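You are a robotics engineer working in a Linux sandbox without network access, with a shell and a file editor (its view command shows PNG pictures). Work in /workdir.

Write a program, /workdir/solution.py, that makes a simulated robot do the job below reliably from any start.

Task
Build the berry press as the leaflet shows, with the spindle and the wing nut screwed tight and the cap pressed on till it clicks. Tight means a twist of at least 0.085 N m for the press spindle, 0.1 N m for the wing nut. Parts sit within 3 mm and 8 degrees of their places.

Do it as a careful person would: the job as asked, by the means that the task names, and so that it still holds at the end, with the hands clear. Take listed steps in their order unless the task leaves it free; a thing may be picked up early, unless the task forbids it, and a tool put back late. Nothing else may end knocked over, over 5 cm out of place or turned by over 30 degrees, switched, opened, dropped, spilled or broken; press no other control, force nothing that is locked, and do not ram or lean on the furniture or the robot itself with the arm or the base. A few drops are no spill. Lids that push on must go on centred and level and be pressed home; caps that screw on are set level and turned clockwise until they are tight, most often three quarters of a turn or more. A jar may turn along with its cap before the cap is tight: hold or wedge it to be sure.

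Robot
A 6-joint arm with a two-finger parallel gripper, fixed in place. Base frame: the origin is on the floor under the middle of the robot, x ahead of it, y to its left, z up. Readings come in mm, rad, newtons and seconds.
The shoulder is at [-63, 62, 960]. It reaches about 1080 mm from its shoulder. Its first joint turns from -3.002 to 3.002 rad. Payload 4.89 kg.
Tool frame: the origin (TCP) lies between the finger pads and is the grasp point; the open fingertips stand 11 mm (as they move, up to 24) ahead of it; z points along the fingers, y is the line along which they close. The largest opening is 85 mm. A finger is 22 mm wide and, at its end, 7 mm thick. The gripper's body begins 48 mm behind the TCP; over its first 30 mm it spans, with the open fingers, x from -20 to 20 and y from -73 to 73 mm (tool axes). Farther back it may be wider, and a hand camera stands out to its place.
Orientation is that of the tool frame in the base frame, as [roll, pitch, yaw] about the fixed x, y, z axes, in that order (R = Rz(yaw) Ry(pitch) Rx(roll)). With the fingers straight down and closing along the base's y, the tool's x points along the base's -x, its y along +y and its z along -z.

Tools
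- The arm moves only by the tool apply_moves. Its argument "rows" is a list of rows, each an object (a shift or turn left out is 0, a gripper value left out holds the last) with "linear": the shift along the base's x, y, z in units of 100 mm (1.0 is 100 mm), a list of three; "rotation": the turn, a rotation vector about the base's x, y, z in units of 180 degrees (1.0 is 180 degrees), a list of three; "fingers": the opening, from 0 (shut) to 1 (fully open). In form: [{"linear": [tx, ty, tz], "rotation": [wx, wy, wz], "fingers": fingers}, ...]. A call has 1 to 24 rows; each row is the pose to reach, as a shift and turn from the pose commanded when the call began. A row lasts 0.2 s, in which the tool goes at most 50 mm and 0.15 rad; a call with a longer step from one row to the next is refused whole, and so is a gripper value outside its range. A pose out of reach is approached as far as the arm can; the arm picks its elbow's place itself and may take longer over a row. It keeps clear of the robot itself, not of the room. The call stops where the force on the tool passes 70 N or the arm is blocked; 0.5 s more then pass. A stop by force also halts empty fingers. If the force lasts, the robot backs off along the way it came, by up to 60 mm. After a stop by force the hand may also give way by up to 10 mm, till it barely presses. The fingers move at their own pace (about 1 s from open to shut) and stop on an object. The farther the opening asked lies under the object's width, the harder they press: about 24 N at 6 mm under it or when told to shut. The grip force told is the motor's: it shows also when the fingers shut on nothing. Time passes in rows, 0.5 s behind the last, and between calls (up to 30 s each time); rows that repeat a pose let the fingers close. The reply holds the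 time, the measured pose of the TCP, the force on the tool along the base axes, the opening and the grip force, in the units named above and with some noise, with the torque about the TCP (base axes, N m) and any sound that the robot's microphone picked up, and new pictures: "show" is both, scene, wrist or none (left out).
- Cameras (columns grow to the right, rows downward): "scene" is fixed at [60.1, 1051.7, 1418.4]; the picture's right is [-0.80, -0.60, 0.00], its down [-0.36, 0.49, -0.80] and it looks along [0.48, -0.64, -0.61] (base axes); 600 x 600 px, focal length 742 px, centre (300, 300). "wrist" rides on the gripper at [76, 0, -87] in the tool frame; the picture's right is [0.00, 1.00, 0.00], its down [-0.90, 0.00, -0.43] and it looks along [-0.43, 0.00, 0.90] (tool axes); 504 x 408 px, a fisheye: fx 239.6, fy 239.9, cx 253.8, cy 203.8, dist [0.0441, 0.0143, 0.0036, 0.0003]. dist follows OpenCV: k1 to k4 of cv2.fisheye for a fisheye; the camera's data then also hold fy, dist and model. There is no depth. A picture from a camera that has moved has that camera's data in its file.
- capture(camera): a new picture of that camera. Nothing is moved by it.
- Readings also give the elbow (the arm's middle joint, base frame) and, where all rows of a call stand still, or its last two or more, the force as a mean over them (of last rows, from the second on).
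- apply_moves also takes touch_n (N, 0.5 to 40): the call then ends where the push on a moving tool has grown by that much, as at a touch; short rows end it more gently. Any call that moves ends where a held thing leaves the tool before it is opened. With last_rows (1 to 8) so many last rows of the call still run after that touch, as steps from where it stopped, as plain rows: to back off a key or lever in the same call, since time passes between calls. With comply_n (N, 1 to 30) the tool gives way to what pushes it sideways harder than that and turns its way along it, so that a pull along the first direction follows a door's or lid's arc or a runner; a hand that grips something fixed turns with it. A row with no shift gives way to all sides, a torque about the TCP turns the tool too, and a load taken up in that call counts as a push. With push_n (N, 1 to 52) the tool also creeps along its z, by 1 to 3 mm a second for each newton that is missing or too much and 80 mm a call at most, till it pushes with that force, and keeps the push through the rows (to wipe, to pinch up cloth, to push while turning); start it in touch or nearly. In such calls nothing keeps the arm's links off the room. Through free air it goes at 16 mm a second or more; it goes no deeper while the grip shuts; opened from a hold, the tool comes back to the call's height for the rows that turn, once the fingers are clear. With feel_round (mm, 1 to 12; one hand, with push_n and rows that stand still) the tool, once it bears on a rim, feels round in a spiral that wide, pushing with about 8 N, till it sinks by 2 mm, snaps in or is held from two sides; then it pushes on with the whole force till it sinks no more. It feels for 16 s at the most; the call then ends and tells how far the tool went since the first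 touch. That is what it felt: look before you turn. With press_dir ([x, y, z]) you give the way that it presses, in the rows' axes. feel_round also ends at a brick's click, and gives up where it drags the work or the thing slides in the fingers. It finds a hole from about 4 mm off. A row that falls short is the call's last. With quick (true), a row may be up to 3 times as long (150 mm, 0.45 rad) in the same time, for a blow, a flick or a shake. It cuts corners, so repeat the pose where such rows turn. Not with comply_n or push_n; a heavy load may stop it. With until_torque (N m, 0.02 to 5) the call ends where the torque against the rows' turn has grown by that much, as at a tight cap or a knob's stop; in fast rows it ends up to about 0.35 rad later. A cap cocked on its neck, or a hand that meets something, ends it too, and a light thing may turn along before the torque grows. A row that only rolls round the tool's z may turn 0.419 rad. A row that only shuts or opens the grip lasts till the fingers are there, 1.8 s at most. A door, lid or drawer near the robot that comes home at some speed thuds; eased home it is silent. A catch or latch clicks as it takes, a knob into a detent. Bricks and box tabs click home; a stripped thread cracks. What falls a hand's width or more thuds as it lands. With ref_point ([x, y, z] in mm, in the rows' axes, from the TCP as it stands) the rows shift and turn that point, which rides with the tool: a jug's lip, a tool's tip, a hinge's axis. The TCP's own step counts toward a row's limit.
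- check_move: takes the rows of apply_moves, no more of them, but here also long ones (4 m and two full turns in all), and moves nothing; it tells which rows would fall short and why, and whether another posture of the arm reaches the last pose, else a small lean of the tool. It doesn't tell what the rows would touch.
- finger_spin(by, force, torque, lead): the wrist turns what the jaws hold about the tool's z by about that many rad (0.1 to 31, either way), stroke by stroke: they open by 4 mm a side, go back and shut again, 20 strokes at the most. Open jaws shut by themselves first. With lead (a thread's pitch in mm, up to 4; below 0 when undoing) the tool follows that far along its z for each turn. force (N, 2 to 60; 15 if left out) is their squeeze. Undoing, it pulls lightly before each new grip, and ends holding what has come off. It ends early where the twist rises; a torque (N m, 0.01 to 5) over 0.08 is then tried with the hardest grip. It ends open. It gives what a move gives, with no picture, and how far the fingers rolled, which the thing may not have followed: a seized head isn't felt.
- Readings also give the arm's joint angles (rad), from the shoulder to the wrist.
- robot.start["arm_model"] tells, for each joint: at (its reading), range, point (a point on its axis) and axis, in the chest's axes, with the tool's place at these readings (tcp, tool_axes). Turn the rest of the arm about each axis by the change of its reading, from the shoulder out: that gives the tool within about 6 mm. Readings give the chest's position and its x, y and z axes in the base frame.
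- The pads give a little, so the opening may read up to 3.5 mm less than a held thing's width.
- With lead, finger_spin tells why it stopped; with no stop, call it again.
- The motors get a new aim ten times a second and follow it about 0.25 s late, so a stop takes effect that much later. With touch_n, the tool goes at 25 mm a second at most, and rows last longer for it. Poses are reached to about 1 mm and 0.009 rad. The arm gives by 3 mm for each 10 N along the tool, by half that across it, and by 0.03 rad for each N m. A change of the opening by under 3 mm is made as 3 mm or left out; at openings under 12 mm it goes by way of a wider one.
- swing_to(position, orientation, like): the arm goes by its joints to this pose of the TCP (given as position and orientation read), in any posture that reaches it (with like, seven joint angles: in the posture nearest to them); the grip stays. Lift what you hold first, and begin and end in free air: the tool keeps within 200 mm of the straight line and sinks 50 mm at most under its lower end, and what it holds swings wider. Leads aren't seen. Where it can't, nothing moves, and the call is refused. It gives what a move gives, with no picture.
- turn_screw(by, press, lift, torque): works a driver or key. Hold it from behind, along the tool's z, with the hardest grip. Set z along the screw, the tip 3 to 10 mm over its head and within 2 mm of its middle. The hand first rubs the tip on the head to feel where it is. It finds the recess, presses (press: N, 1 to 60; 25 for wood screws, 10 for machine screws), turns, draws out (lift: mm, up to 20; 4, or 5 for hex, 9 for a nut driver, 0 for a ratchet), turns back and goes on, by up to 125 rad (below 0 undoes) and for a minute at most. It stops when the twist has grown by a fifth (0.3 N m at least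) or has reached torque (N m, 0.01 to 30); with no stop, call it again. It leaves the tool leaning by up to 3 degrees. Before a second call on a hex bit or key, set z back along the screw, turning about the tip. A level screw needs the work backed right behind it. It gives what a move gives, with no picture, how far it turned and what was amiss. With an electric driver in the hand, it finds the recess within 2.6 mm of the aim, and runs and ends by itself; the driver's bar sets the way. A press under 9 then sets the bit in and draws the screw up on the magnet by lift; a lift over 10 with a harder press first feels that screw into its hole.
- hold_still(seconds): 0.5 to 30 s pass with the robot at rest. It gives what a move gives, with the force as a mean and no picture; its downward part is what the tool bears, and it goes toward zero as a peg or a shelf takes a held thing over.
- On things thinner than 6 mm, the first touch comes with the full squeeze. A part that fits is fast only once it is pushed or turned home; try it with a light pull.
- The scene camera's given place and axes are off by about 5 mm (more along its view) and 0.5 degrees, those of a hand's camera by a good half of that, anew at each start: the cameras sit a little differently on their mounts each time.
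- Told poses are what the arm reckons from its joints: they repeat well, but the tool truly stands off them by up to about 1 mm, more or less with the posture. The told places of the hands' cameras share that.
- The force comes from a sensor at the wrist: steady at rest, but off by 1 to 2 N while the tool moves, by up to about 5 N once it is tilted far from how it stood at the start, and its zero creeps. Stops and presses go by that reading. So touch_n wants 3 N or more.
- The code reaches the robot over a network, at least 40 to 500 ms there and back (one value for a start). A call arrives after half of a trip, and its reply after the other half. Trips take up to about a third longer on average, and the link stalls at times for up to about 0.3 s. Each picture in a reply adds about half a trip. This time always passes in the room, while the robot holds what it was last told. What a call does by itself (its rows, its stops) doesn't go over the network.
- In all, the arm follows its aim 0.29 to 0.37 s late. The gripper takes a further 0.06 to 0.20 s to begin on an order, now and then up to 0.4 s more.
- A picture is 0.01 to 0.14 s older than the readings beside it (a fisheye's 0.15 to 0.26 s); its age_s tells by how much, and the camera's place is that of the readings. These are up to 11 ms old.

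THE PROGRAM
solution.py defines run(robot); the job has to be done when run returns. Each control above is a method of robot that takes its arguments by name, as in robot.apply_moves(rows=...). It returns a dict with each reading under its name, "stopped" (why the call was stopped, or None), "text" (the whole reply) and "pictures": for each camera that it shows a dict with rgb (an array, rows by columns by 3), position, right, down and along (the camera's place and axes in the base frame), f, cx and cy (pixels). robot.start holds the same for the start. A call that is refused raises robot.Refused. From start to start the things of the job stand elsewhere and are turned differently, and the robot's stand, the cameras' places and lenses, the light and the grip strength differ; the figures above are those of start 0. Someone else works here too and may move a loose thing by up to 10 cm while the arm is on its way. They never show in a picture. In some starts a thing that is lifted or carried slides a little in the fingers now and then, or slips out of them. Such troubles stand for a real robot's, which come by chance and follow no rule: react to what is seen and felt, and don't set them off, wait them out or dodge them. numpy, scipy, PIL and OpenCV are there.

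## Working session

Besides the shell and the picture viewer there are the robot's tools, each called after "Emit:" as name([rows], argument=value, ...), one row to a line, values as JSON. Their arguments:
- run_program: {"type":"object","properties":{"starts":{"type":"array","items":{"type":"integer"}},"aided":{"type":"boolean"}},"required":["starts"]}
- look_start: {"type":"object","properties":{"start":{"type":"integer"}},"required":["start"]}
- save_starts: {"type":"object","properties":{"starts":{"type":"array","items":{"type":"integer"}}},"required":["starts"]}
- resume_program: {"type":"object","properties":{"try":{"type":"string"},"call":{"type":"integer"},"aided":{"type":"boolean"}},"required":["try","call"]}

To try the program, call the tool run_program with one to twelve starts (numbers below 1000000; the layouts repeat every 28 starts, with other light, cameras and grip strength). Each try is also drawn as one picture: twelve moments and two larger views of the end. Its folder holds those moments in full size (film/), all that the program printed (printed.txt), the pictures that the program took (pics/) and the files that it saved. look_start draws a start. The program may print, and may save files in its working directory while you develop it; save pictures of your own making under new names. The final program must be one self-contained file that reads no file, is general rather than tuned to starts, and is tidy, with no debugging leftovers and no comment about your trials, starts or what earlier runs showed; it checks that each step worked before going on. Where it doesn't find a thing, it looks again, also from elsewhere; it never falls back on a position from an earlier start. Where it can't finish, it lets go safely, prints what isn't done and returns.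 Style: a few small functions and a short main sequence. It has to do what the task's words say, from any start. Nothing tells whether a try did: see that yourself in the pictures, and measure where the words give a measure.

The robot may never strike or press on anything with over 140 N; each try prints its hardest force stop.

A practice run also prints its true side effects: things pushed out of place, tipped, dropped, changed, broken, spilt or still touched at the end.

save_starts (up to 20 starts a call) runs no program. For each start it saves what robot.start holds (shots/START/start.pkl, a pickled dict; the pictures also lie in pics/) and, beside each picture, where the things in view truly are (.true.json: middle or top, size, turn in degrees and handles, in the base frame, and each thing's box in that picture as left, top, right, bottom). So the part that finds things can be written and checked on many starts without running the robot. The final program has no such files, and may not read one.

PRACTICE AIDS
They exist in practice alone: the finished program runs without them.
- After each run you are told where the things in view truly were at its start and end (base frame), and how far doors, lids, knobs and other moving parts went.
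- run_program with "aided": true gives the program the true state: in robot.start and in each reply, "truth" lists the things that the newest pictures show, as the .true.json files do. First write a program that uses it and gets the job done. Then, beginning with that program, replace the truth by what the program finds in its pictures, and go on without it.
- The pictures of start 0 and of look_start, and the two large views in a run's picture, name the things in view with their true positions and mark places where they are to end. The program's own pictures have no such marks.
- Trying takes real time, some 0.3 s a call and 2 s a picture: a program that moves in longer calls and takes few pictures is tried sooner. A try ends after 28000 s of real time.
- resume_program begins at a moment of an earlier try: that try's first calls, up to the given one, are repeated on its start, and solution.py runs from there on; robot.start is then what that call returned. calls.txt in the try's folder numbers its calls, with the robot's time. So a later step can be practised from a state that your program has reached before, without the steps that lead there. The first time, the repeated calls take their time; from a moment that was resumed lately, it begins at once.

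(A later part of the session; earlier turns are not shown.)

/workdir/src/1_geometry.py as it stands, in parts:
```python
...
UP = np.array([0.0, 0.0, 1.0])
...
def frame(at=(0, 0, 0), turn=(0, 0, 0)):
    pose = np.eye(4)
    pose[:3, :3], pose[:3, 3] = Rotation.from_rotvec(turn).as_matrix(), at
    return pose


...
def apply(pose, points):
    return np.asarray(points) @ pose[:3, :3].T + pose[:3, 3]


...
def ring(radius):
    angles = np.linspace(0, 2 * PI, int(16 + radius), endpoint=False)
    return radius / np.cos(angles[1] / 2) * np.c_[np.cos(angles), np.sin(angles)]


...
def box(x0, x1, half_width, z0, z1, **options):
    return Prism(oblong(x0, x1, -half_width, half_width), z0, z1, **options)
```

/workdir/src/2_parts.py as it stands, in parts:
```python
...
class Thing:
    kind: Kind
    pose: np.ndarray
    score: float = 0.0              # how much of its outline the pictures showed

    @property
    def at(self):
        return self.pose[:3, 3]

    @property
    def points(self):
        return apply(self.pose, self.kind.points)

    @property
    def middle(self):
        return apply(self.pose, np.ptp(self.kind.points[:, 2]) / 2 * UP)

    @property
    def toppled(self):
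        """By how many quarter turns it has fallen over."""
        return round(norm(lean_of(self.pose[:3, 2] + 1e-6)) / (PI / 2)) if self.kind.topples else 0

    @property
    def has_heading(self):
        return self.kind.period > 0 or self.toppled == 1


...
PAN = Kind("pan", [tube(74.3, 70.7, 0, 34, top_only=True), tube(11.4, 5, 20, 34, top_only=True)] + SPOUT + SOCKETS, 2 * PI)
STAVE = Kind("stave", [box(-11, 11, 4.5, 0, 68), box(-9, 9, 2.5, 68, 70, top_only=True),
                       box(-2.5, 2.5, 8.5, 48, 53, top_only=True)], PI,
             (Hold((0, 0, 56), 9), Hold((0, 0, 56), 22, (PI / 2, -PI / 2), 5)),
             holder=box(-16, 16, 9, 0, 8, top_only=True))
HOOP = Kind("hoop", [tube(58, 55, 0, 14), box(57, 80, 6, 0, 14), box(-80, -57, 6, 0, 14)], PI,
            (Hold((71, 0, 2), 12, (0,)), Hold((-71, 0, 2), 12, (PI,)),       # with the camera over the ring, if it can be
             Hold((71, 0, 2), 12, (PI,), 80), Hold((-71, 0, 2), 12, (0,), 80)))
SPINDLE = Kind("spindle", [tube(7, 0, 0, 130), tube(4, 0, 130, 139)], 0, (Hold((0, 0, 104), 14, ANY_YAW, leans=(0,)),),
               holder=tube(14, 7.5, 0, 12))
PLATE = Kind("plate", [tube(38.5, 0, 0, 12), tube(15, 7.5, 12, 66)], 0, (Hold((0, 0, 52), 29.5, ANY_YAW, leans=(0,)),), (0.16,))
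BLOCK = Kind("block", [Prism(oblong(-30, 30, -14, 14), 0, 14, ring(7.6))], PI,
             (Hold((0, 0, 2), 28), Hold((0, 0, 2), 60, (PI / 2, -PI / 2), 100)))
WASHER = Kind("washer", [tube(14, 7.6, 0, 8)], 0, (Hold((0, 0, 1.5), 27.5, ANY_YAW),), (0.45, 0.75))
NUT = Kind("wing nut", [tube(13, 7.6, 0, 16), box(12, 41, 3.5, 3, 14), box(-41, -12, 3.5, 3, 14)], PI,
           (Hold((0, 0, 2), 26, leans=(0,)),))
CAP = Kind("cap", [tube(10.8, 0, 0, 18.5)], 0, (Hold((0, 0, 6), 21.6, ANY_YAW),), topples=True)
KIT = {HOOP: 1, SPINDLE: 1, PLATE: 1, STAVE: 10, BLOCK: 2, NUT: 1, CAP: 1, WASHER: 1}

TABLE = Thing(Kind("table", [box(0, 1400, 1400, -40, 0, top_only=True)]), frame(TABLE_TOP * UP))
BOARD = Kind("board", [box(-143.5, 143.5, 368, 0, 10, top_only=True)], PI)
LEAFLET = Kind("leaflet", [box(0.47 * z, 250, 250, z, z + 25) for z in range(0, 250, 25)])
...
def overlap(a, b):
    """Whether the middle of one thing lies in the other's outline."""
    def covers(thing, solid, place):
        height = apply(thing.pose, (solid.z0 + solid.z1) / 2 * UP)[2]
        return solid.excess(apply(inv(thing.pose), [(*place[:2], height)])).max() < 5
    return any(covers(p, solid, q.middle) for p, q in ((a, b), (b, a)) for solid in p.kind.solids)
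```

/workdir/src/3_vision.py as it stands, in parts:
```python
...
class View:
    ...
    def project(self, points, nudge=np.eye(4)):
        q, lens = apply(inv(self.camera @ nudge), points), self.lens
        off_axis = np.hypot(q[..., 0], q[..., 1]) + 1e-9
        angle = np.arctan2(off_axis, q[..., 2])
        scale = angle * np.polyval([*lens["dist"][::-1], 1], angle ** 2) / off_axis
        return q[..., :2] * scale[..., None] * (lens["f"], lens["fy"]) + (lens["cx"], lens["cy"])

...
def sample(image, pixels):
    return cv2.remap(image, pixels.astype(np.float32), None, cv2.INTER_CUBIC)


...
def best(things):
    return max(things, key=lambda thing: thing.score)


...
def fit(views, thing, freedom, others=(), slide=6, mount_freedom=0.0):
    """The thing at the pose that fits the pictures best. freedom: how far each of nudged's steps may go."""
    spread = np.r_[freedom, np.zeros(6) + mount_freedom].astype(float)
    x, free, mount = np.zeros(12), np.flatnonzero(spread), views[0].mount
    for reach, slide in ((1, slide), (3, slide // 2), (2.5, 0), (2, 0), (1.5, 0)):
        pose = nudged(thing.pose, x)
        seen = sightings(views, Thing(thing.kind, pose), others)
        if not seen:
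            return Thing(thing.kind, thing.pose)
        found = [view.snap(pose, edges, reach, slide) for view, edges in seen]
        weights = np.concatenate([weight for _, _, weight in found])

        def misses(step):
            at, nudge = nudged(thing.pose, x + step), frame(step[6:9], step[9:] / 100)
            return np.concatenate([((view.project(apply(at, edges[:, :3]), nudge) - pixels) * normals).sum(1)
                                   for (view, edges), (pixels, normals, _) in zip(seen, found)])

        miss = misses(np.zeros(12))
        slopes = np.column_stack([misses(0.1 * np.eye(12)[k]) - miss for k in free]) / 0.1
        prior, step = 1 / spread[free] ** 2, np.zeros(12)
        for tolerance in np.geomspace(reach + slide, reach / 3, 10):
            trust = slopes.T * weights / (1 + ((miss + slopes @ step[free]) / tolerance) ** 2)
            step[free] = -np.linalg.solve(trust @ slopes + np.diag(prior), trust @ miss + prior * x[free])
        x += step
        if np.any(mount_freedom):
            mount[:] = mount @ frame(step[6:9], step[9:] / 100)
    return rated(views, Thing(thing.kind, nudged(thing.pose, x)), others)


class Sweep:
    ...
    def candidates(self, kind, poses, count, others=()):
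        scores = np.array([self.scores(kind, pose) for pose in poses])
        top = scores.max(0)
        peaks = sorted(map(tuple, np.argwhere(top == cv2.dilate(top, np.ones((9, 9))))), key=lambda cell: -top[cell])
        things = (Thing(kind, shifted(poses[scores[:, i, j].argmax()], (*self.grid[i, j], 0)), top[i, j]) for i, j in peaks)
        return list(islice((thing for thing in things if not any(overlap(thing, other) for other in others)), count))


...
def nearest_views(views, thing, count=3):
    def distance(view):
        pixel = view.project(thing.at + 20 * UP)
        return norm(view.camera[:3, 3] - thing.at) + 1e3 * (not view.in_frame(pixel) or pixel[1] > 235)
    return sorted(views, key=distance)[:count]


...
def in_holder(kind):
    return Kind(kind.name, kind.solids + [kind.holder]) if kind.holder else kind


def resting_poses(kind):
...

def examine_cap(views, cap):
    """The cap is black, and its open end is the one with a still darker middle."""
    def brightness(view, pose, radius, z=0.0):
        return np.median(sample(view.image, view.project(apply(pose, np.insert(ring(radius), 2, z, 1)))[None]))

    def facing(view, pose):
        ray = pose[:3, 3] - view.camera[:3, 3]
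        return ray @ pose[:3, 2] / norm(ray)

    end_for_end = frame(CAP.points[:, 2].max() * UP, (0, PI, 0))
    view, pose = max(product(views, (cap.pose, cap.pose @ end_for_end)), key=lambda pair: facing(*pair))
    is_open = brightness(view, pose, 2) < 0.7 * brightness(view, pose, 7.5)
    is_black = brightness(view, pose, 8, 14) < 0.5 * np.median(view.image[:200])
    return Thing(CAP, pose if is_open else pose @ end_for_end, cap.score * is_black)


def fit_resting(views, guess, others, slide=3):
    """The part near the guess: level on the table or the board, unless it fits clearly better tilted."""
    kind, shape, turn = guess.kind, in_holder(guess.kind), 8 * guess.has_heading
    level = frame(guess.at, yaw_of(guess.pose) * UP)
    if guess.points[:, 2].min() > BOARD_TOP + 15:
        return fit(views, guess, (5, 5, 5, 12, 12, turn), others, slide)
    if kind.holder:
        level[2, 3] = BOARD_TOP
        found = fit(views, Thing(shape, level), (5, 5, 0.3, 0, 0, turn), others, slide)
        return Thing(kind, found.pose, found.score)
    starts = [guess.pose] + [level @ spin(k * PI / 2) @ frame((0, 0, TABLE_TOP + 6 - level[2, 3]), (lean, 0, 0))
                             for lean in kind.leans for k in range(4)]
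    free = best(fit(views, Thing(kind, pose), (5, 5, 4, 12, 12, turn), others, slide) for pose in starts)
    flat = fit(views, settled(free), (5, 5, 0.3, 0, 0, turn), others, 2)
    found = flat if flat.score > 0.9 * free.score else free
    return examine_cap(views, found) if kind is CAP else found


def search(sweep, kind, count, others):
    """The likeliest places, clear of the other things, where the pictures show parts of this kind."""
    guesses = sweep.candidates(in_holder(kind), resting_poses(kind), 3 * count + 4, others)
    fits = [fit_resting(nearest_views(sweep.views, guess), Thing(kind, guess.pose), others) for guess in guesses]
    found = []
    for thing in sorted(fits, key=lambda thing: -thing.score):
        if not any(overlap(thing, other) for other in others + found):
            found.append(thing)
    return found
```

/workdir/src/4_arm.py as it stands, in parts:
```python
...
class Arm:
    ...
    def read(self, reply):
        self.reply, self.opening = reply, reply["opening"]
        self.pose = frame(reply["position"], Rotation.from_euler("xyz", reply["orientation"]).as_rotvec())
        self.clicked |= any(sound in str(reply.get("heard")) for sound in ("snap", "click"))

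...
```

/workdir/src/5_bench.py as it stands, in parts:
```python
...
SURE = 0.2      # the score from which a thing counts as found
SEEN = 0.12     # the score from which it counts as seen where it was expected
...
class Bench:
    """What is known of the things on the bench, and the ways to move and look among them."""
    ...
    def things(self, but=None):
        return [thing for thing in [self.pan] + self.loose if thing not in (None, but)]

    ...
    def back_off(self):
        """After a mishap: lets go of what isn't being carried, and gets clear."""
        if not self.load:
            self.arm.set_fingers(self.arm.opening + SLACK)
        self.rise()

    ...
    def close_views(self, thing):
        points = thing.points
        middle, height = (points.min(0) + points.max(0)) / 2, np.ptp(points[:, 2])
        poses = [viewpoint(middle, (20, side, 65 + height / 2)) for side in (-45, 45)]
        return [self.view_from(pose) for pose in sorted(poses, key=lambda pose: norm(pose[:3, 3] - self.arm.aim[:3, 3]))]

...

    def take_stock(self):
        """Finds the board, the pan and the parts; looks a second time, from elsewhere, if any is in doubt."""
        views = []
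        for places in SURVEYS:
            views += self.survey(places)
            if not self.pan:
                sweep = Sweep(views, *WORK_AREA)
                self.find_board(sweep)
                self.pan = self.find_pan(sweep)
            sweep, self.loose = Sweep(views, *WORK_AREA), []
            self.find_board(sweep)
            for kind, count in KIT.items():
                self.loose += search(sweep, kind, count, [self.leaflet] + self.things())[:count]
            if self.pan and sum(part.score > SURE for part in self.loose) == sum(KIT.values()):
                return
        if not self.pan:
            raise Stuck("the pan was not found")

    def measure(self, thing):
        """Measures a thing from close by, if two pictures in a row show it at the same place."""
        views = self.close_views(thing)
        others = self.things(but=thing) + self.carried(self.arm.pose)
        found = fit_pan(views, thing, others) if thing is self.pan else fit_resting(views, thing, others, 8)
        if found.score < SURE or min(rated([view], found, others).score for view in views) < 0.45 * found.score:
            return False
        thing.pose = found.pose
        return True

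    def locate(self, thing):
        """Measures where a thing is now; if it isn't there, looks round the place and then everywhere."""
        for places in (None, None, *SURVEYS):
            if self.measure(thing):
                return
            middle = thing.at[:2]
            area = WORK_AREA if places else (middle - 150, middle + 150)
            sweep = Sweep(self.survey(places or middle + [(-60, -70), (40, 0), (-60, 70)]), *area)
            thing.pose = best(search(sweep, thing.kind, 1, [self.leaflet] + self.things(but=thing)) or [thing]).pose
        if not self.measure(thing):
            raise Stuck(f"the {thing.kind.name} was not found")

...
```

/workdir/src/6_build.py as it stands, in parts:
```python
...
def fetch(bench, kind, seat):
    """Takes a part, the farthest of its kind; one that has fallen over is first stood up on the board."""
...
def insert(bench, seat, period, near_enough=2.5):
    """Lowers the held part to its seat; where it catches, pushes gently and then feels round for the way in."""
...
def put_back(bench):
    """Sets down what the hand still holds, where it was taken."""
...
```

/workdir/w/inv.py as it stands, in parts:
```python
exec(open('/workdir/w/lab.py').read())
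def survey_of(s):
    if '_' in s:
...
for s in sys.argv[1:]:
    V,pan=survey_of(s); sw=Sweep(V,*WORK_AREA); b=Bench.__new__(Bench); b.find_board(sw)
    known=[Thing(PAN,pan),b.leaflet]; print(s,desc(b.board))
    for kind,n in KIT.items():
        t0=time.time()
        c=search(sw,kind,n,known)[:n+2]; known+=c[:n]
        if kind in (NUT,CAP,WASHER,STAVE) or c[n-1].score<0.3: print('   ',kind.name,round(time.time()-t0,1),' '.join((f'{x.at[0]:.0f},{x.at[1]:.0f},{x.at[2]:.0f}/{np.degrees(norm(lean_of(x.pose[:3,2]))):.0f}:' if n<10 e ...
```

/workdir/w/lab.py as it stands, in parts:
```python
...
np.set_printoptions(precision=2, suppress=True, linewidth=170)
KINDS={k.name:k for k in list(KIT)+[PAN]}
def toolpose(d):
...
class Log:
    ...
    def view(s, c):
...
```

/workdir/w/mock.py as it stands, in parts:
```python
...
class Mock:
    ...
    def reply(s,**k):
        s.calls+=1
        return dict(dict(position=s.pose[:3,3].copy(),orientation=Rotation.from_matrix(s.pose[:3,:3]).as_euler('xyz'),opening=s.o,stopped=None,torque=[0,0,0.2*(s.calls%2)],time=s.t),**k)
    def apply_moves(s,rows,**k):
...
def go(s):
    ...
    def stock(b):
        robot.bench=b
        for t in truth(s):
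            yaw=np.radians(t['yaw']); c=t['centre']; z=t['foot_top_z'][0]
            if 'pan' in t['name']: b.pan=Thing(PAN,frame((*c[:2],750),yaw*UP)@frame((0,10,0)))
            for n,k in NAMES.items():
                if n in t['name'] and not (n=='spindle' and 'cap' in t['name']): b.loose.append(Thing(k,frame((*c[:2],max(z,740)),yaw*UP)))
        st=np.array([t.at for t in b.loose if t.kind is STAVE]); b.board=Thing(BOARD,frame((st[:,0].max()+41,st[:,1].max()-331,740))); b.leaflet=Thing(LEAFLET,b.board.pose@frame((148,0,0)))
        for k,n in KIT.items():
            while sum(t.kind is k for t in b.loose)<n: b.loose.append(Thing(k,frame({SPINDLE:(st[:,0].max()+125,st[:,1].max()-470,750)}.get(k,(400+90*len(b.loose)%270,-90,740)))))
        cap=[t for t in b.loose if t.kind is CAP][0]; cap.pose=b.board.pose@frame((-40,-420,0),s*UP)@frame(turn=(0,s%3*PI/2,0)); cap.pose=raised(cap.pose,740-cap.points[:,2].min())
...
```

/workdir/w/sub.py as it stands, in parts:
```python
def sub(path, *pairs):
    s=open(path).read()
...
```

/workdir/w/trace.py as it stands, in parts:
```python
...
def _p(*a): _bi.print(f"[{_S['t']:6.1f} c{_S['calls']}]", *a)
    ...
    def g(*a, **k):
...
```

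View /workdir/w/a.png

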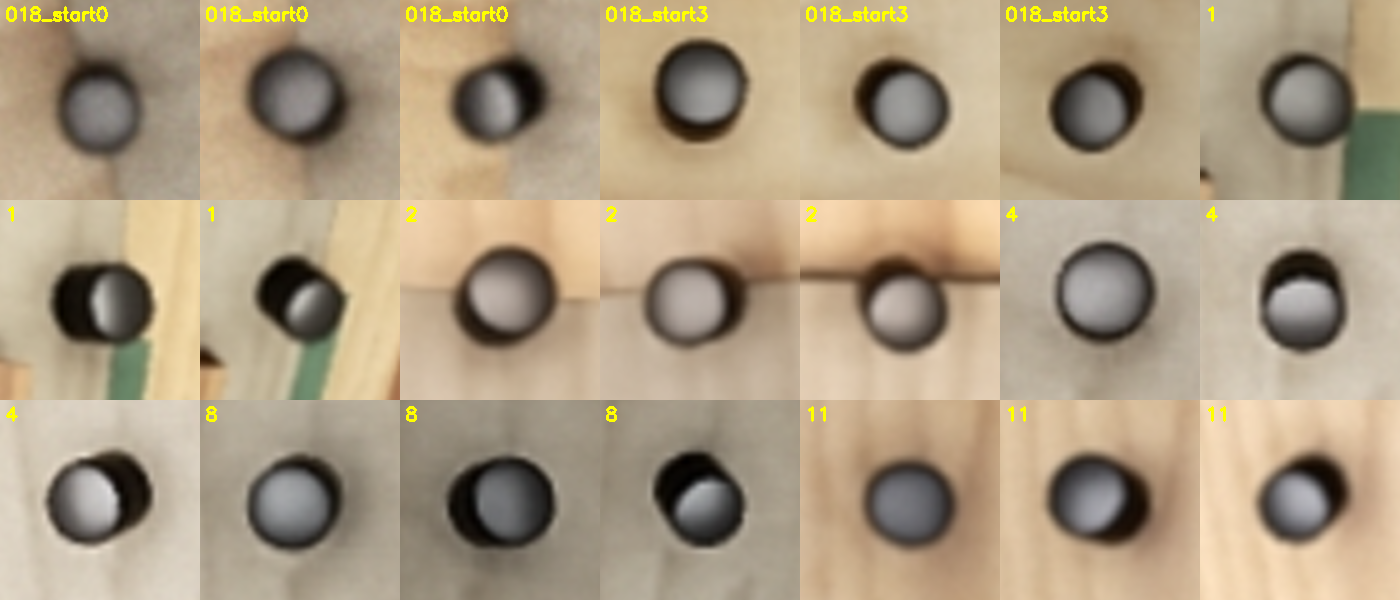

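```bash
cd /workdir && python3 - <<'E'
import sys; sys.path.insert(0,'w')
from sub import sub
sub('src/3_vision.py',
('''def examine_cap(views, cap):
    """The cap is black, and its open end is the one with a still darker middle."""
    def brightness(view, pose, radius, z=0.0):
        return np.median(sample(view.image, view.project(apply(pose, np.insert(ring(radius), 2, z, 1)))[None]))

    def facing''','''def tell_ends(views, cap):
    """The cap with its ends the right way round: the open one has a dark middle."""
    def facing'''),
('''    is_open = brightness(view, pose, 2) < 0.7 * brightness(view, pose, 7.5)
    is_black = brightness(view, pose, 8, 14) < 0.5 * np.median(view.image[:200])
    return Thing(CAP, pose if is_open else pose @ end_for_end, cap.score * is_black)
''','''    middle, face = (np.median(sample(view.image, view.project(apply(pose, np.insert(ring(radius), 2, 0, 1)))[None]))
                    for radius in (2, 7.5))
    return Thing(CAP, pose if middle < 0.75 * face else pose @ end_for_end, cap.score)
'''),
('examine_cap(views, found)','tell_ends(views, found)'),
('''def search(sweep, kind, count, others):
    """The likeliest places, clear of the other things, where the pictures show parts of this kind."""
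    guesses = sweep.candidates(in_holder(kind), resting_poses(kind), 3 * count + 4, others)
    fits = [fit_resting(nearest_views(sweep.views, guess), Thing(kind, guess.pose), others) for guess in guesses]
    found = []
    for thing in sorted(fits, key=lambda thing: -thing.score):
        if not any(overlap(thing, other) for other in others + found):
            found.append(thing)
    return found
''','''def search(sweep, wanted, others):
    """The likeliest places for so many parts of each wanted kind, clear of each other and of the other things."""
    fits = [fit_resting(nearest_views(sweep.views, guess), Thing(kind, guess.pose), others) for kind, count in wanted.items()
            for guess in sweep.candidates(in_holder(kind), resting_poses(kind), 3 * count + 4, others)]
    found, missing = [], dict(wanted)
    for thing in sorted(fits, key=lambda thing: -thing.score):
        if missing[thing.kind] and not any(overlap(thing, other) for other in others + found):
            found.append(thing)
            missing[thing.kind] -= 1
    return found
'''))
sub('src/2_parts.py',('''KIT = {HOOP: 1, SPINDLE: 1, PLATE: 1, STAVE: 10, BLOCK: 2, NUT: 1, CAP: 1, WASHER: 1}''',
'''KIT = {HOOP: 1}, {SPINDLE: 1}, {PLATE: 1}, {STAVE: 10}, {BLOCK: 2}, {NUT: 1}, {CAP: 1, WASHER: 1}  # lookalikes together'''))
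sub('src/5_bench.py',('''            for kind, count in KIT.items():
                self.loose += search(sweep, kind, count, [self.leaflet] + self.things())[:count]
            if self.pan and sum(part.score > SURE for part in self.loose) == sum(KIT.values()):
''','''            for wanted in KIT:
                self.loose += search(sweep, wanted, [self.leaflet] + [thing for thing in self.things() if thing.score > SEEN])
            if self.pan and sum(part.score > SURE for part in self.loose) == sum(sum(wanted.values()) for wanted in KIT):
'''),
('''best(search(sweep, thing.kind, 1, [self.leaflet] + self.things(but=thing)) or [thing]).pose''','''best(search(sweep, {thing.kind: 1}, [self.leaflet] + self.things(but=thing)) or [thing]).pose'''))
sub('w/lab.py',("for k in list(KIT)+[PAN]","for k in [k for g in KIT for k in g]+[PAN]"))
sub('w/mock.py',("for k,n in KIT.items():","for k,n in [i for g in KIT for i in g.items()]:"),("torque=[0,0,0.2*(s.calls%2)]","torque=[0,0,0.3*(s.calls%2)*(1 if s.calls%4==1 else -1)]"))
sub('w/inv.py',('''    for kind,n in KIT.items():
        t0=time.time()
        c=search(sw,kind,n,known)[:n+2]; known+=c[:n]
        if kind in (NUT,CAP,WASHER,STAVE) or c[n-1].score<0.3: print('   ',kind.name,round(time.time()-t0,1),' '.join((f'{x.at''','''    for g in KIT:
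        t0=time.time(); kind,n=list(g.items())[0]
        c=search(sw,g,known); known+=[x for x in c if x.score>SEEN]
        if kind is CAP: c=c+search(sw,{CAP:2},known[:-2])+search(sw,{WASHER:2},known[:-2])
        if kind in (NUT,CAP,WASHER) or c[-1].score<0.22: print('   ',round(time.time()-t0,1),' '.join((f'{x.kind.name} {x.at'''))
E
python3 w/inv.py 018_start22 018_start0 018_start3 1 > w/o1 2>&1 & python3 w/inv.py 2 4 8 11 > w/o2 2>&1; wait; cat w/o1 w/o2
cat > w/cap.py <<'E'
def _run(robot):
    bench = Bench(robot); bench.take_stock()
    for _ in range(3):
        try:
            fetch(bench, CAP, frame(154.7 * UP)); put_back(bench); bench.close_views(bench.loose[-1]); return
        except Trouble as t: _p(t); bench.back_off()
E
./mk.sh w/cap.py
```

```text
018_start22 board    [425.4 519.8 740. ] yaw   -0.0 tilt  0.0 s 0.38
    2.0 wing nut 306,139,745/11:0.49
    9.8 washer 424,95,740/0:0.59 cap 363,95,748/84:0.46 cap 363,95,748/84:0.46 cap 424,96,758/172:0.42 washer 424,95,740/0:0.59 washer 367,87,744/23:0.25
018_start0 board    [518.3 422.9 740. ] yaw    0.9 tilt  0.0 s 0.33
    2.8 0.28 0.27 0.27 0.26 0.24 0.24 0.24 0.24 0.24 0.22
    2.0 wing nut 383,107,750/0:0.39
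    9.5 cap 449,53,750/0:0.66 washer 604,59,750/0:0.52 cap 449,53,750/0:0.66 cap 378,223,739/90:0.33 washer 604,59,750/0:0.52 washer 451,49,751/36:0.37
018_start3 board    [475.7 568.9 740. ] yaw    0.0 tilt  0.0 s 0.38
    2.6 0.34 0.34 0.32 0.32 0.31 0.30 0.29 0.28 0.27 0.10
    1.9 wing nut 359,237,750/0:0.51
    9.9 cap 433,131,740/0:0.69 washer 526,194,746/28:0.42 cap 433,131,740/0:0.69 cap 528,192,733/4:0.30 washer 526,194,746/28:0.42 washer 435,133,744/13:0.38
1 board    [476.2 569.  740. ] yaw   -0.1 tilt  0.0 s 0.36
    2.1 wing nut 463,178,740/0:0.39
    11.1 cap 344,356,750/0:0.66 washer 352,301,750/0:0.52 cap 344,356,750/0:0.66 cap 350,304,759/177:0.36 washer 352,301,750/0:0.52 washer 377,884,747/51:0.36
2 board    [574.3 518.9 740. ] yaw    0.0 tilt  0.0 s 0.41
    1.9 wing nut 433,244,750/0:0.46
    10.4 washer 436,296,750/0:0.64 cap 494,154,750/0:0.61 cap 494,154,750/0:0.61 cap 439,296,769/0:0.31 washer 436,296,750/0:0.64 washer 497,155,753/19:0.38
4 board    [574.8 519.8 740. ] yaw    0.0 tilt  0.0 s 0.42
    1.9 wing nut 459,230,750/0:0.46
    10.9 cap 550,196,750/0:0.68 washer 618,98,740/0:0.47 cap 550,196,750/0:0.68 cap 612,98,775/176:0.20 washer 618,98,740/0:0.47 washer 552,196,750/0:0.29
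8 board    [476.1 518.6 740. ] yaw   -0.0 tilt  0.0 s 0.47
    2.0 wing nut 382,235,750/0:0.51
    10.8 cap 451,195,750/0:0.65 washer 558,147,746/33:0.45 cap 451,195,750/0:0.65 cap 557,145,762/172:0.29 washer 558,147,746/33:0.45 washer 376,885,740/50:0.33
11 board    [524.8 519.2 740. ] yaw    0.1 tilt  0.0 s 0.45
    2.0 wing nut 390,287,750/0:0.47
    10.8 cap 526,77,740/0:0.71 washer 423,150,748/43:0.35 cap 526,77,740/0:0.71 cap 419,147,736/2:0.22 washer 526,82,744/44:0.35 washer 423,150,748/43:0.35
1209 solution.py
```

```bash
cd /workdir && python3 - <<'E'
import sys,re; sys.path.insert(0,'w')
from sub import sub
s=open('src/3_vision.py').read(); i=s.index('\n\ndef search('); open('src/3_vision.py','w').write(s[:i])
sub('src/2_parts.py',('box(-143.5, 143.5, 368, 0, 10, top_only=True)','box(-143.5, 143.5, 368, -40, 10, top_only=True)'),
('.max() < 5\n','.max() < 8\n'))
sub('src/5_bench.py',('''    def take_stock(self):''','''    def search(self, sweep, wanted, but=None):
        """The likeliest places for so many parts of each wanted kind, clear of the board and the other things."""
        others = [self.leaflet] + [thing for thing in self.things(but) if thing.score > SEEN]
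        fits = [fit_resting(nearest_views(sweep.views, guess), Thing(kind, guess.pose), others) for kind, count in wanted.items()
                for guess in sweep.candidates(in_holder(kind), resting_poses(kind), 3 * count + 4, others)]
        found, missing = [], dict(wanted)
        for thing in sorted(fits, key=lambda thing: -thing.score):
            sunk = self.board.kind.solids[0].distance(apply(inv(self.board.pose), thing.points)).min() < -6
            if missing[thing.kind] and not sunk and not any(overlap(thing, other) for other in others + found):
                found.append(thing)
                missing[thing.kind] -= 1
        return found

    def take_stock(self):'''),
('''search(sweep, wanted, [self.leaflet] + [thing for thing in self.things() if thing.score > SEEN])''','''self.search(sweep, wanted)'''),
('''best(search(sweep, {thing.kind: 1}, [self.leaflet] + self.things(but=thing)) or [thing]).pose''','''best(self.search(sweep, {thing.kind: 1}, thing) or [thing]).pose'''))
sub('src/2_parts.py',('    score: float = 0.0   ','    score: float = 1.0   '))
sub('src/3_vision.py',('''            return Thing(thing.kind, thing.pose)
''','''            return Thing(thing.kind, thing.pose, 0.0)
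'''))
sub('src/5_bench.py',('''        thing.pose = found.pose
        return True''','''        thing.pose, thing.score = found.pose, found.score
        return True'''))
sub('w/inv.py',("known=[Thing(PAN,pan),b.leaflet]","b.pan=Thing(PAN,pan); b.loose=[]"),
("c=search(sw,g,known); known+=[x for x in c if x.score>SEEN]","c=b.search(sw,g); b.loose+=c"),
("c=c+search(sw,{CAP:2},known[:-2])+search(sw,{WASHER:2},known[:-2])","b.loose=b.loose[:-2]; c=c+b.search(sw,{CAP:3})+b.search(sw,{WASHER:3})"))
E
python3 w/inv.py 018_start22 018_start0 018_start3 1 > w/o1 2>&1 & python3 w/inv.py 2 4 8 11 > w/o2 2>&1; wait; cat w/o1 w/o2 | grep -v board; ./mk.sh w/cap.py
```

```text
    2.1 wing nut 306,139,745/11:0.49
    11.7 washer 424,95,740/0:0.59 cap 363,95,748/84:0.46 cap 363,95,748/84:0.46 cap 424,96,758/172:0.42 cap 379,468,754/7:0.24 washer 424,95,740/0:0.59 washer 367,87,744/23:0.25 washer 273,324,742/49:0.23
    2.9 0.28 0.27 0.27 0.26 0.24 0.24 0.24 0.24 0.24 0.22
    2.1 wing nut 383,107,750/0:0.39
    11.5 cap 449,53,750/0:0.66 washer 604,59,750/0:0.52 cap 449,53,750/0:0.66 cap 378,223,739/90:0.33 cap 256,66,753/93:0.05 washer 604,59,750/0:0.52 washer 253,174,746/24:0.10 washer 363,224,746/50:0.09
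    2.4 0.34 0.34 0.32 0.32 0.31 0.30 0.29 0.28 0.27 0.10
    1.8 wing nut 359,237,750/0:0.51
    10.8 cap 433,131,740/0:0.69 washer 526,194,746/28:0.42 cap 433,131,740/0:0.69 cap 528,192,733/4:0.30 cap 313,398,749/96:0.17 washer 526,194,746/28:0.42 washer 435,133,744/13:0.38 washer 322,765,739/44:0.17
    2.0 wing nut 463,178,740/0:0.39
    12.4 cap 344,356,750/0:0.66 washer 352,301,750/0:0.52 cap 344,356,750/0:0.66 cap 280,-49,761/90:0.28 cap 312,769,743/101:0.17 washer 352,301,750/0:0.52 washer 344,358,753/14:0.31 washer 325,765,745/54:0.25
    1.9 wing nut 433,244,750/0:0.46
    12.2 washer 436,296,750/0:0.64 cap 494,154,750/0:0.61 cap 494,154,750/0:0.61 cap 439,296,769/0:0.31 cap 409,715,752/88:0.13 washer 436,296,750/0:0.64 washer 497,155,753/19:0.38 washer 420,324,750/48:0.14
    1.9 wing nut 459,230,750/0:0.46
    11.8 cap 550,196,750/0:0.68 washer 618,98,740/0:0.47 cap 550,196,750/0:0.68 cap 612,98,775/176:0.20 cap 410,716,751/90:0.17 washer 618,98,740/0:0.47 washer 552,196,750/0:0.29 washer 422,325,740/47:0.25
    1.8 wing nut 382,235,750/0:0.51
    12.1 cap 451,195,750/0:0.65 washer 558,147,746/33:0.45 cap 451,195,750/0:0.65 cap 557,145,762/172:0.29 cap 312,320,744/103:0.26 washer 558,147,746/33:0.45 washer 376,885,740/50:0.33 washer 450,197,750/0:0.31
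    1.9 wing nut 390,287,750/0:0.47
    12.0 cap 526,77,740/0:0.71 washer 423,150,748/43:0.35 cap 526,77,740/0:0.71 cap 363,321,761/94:0.07 cap 363,530,761/90:0.02 washer 526,82,744/44:0.35 washer 423,150,748/43:0.35 washer 374,324,746/57:0.24
1210 solution.py
```

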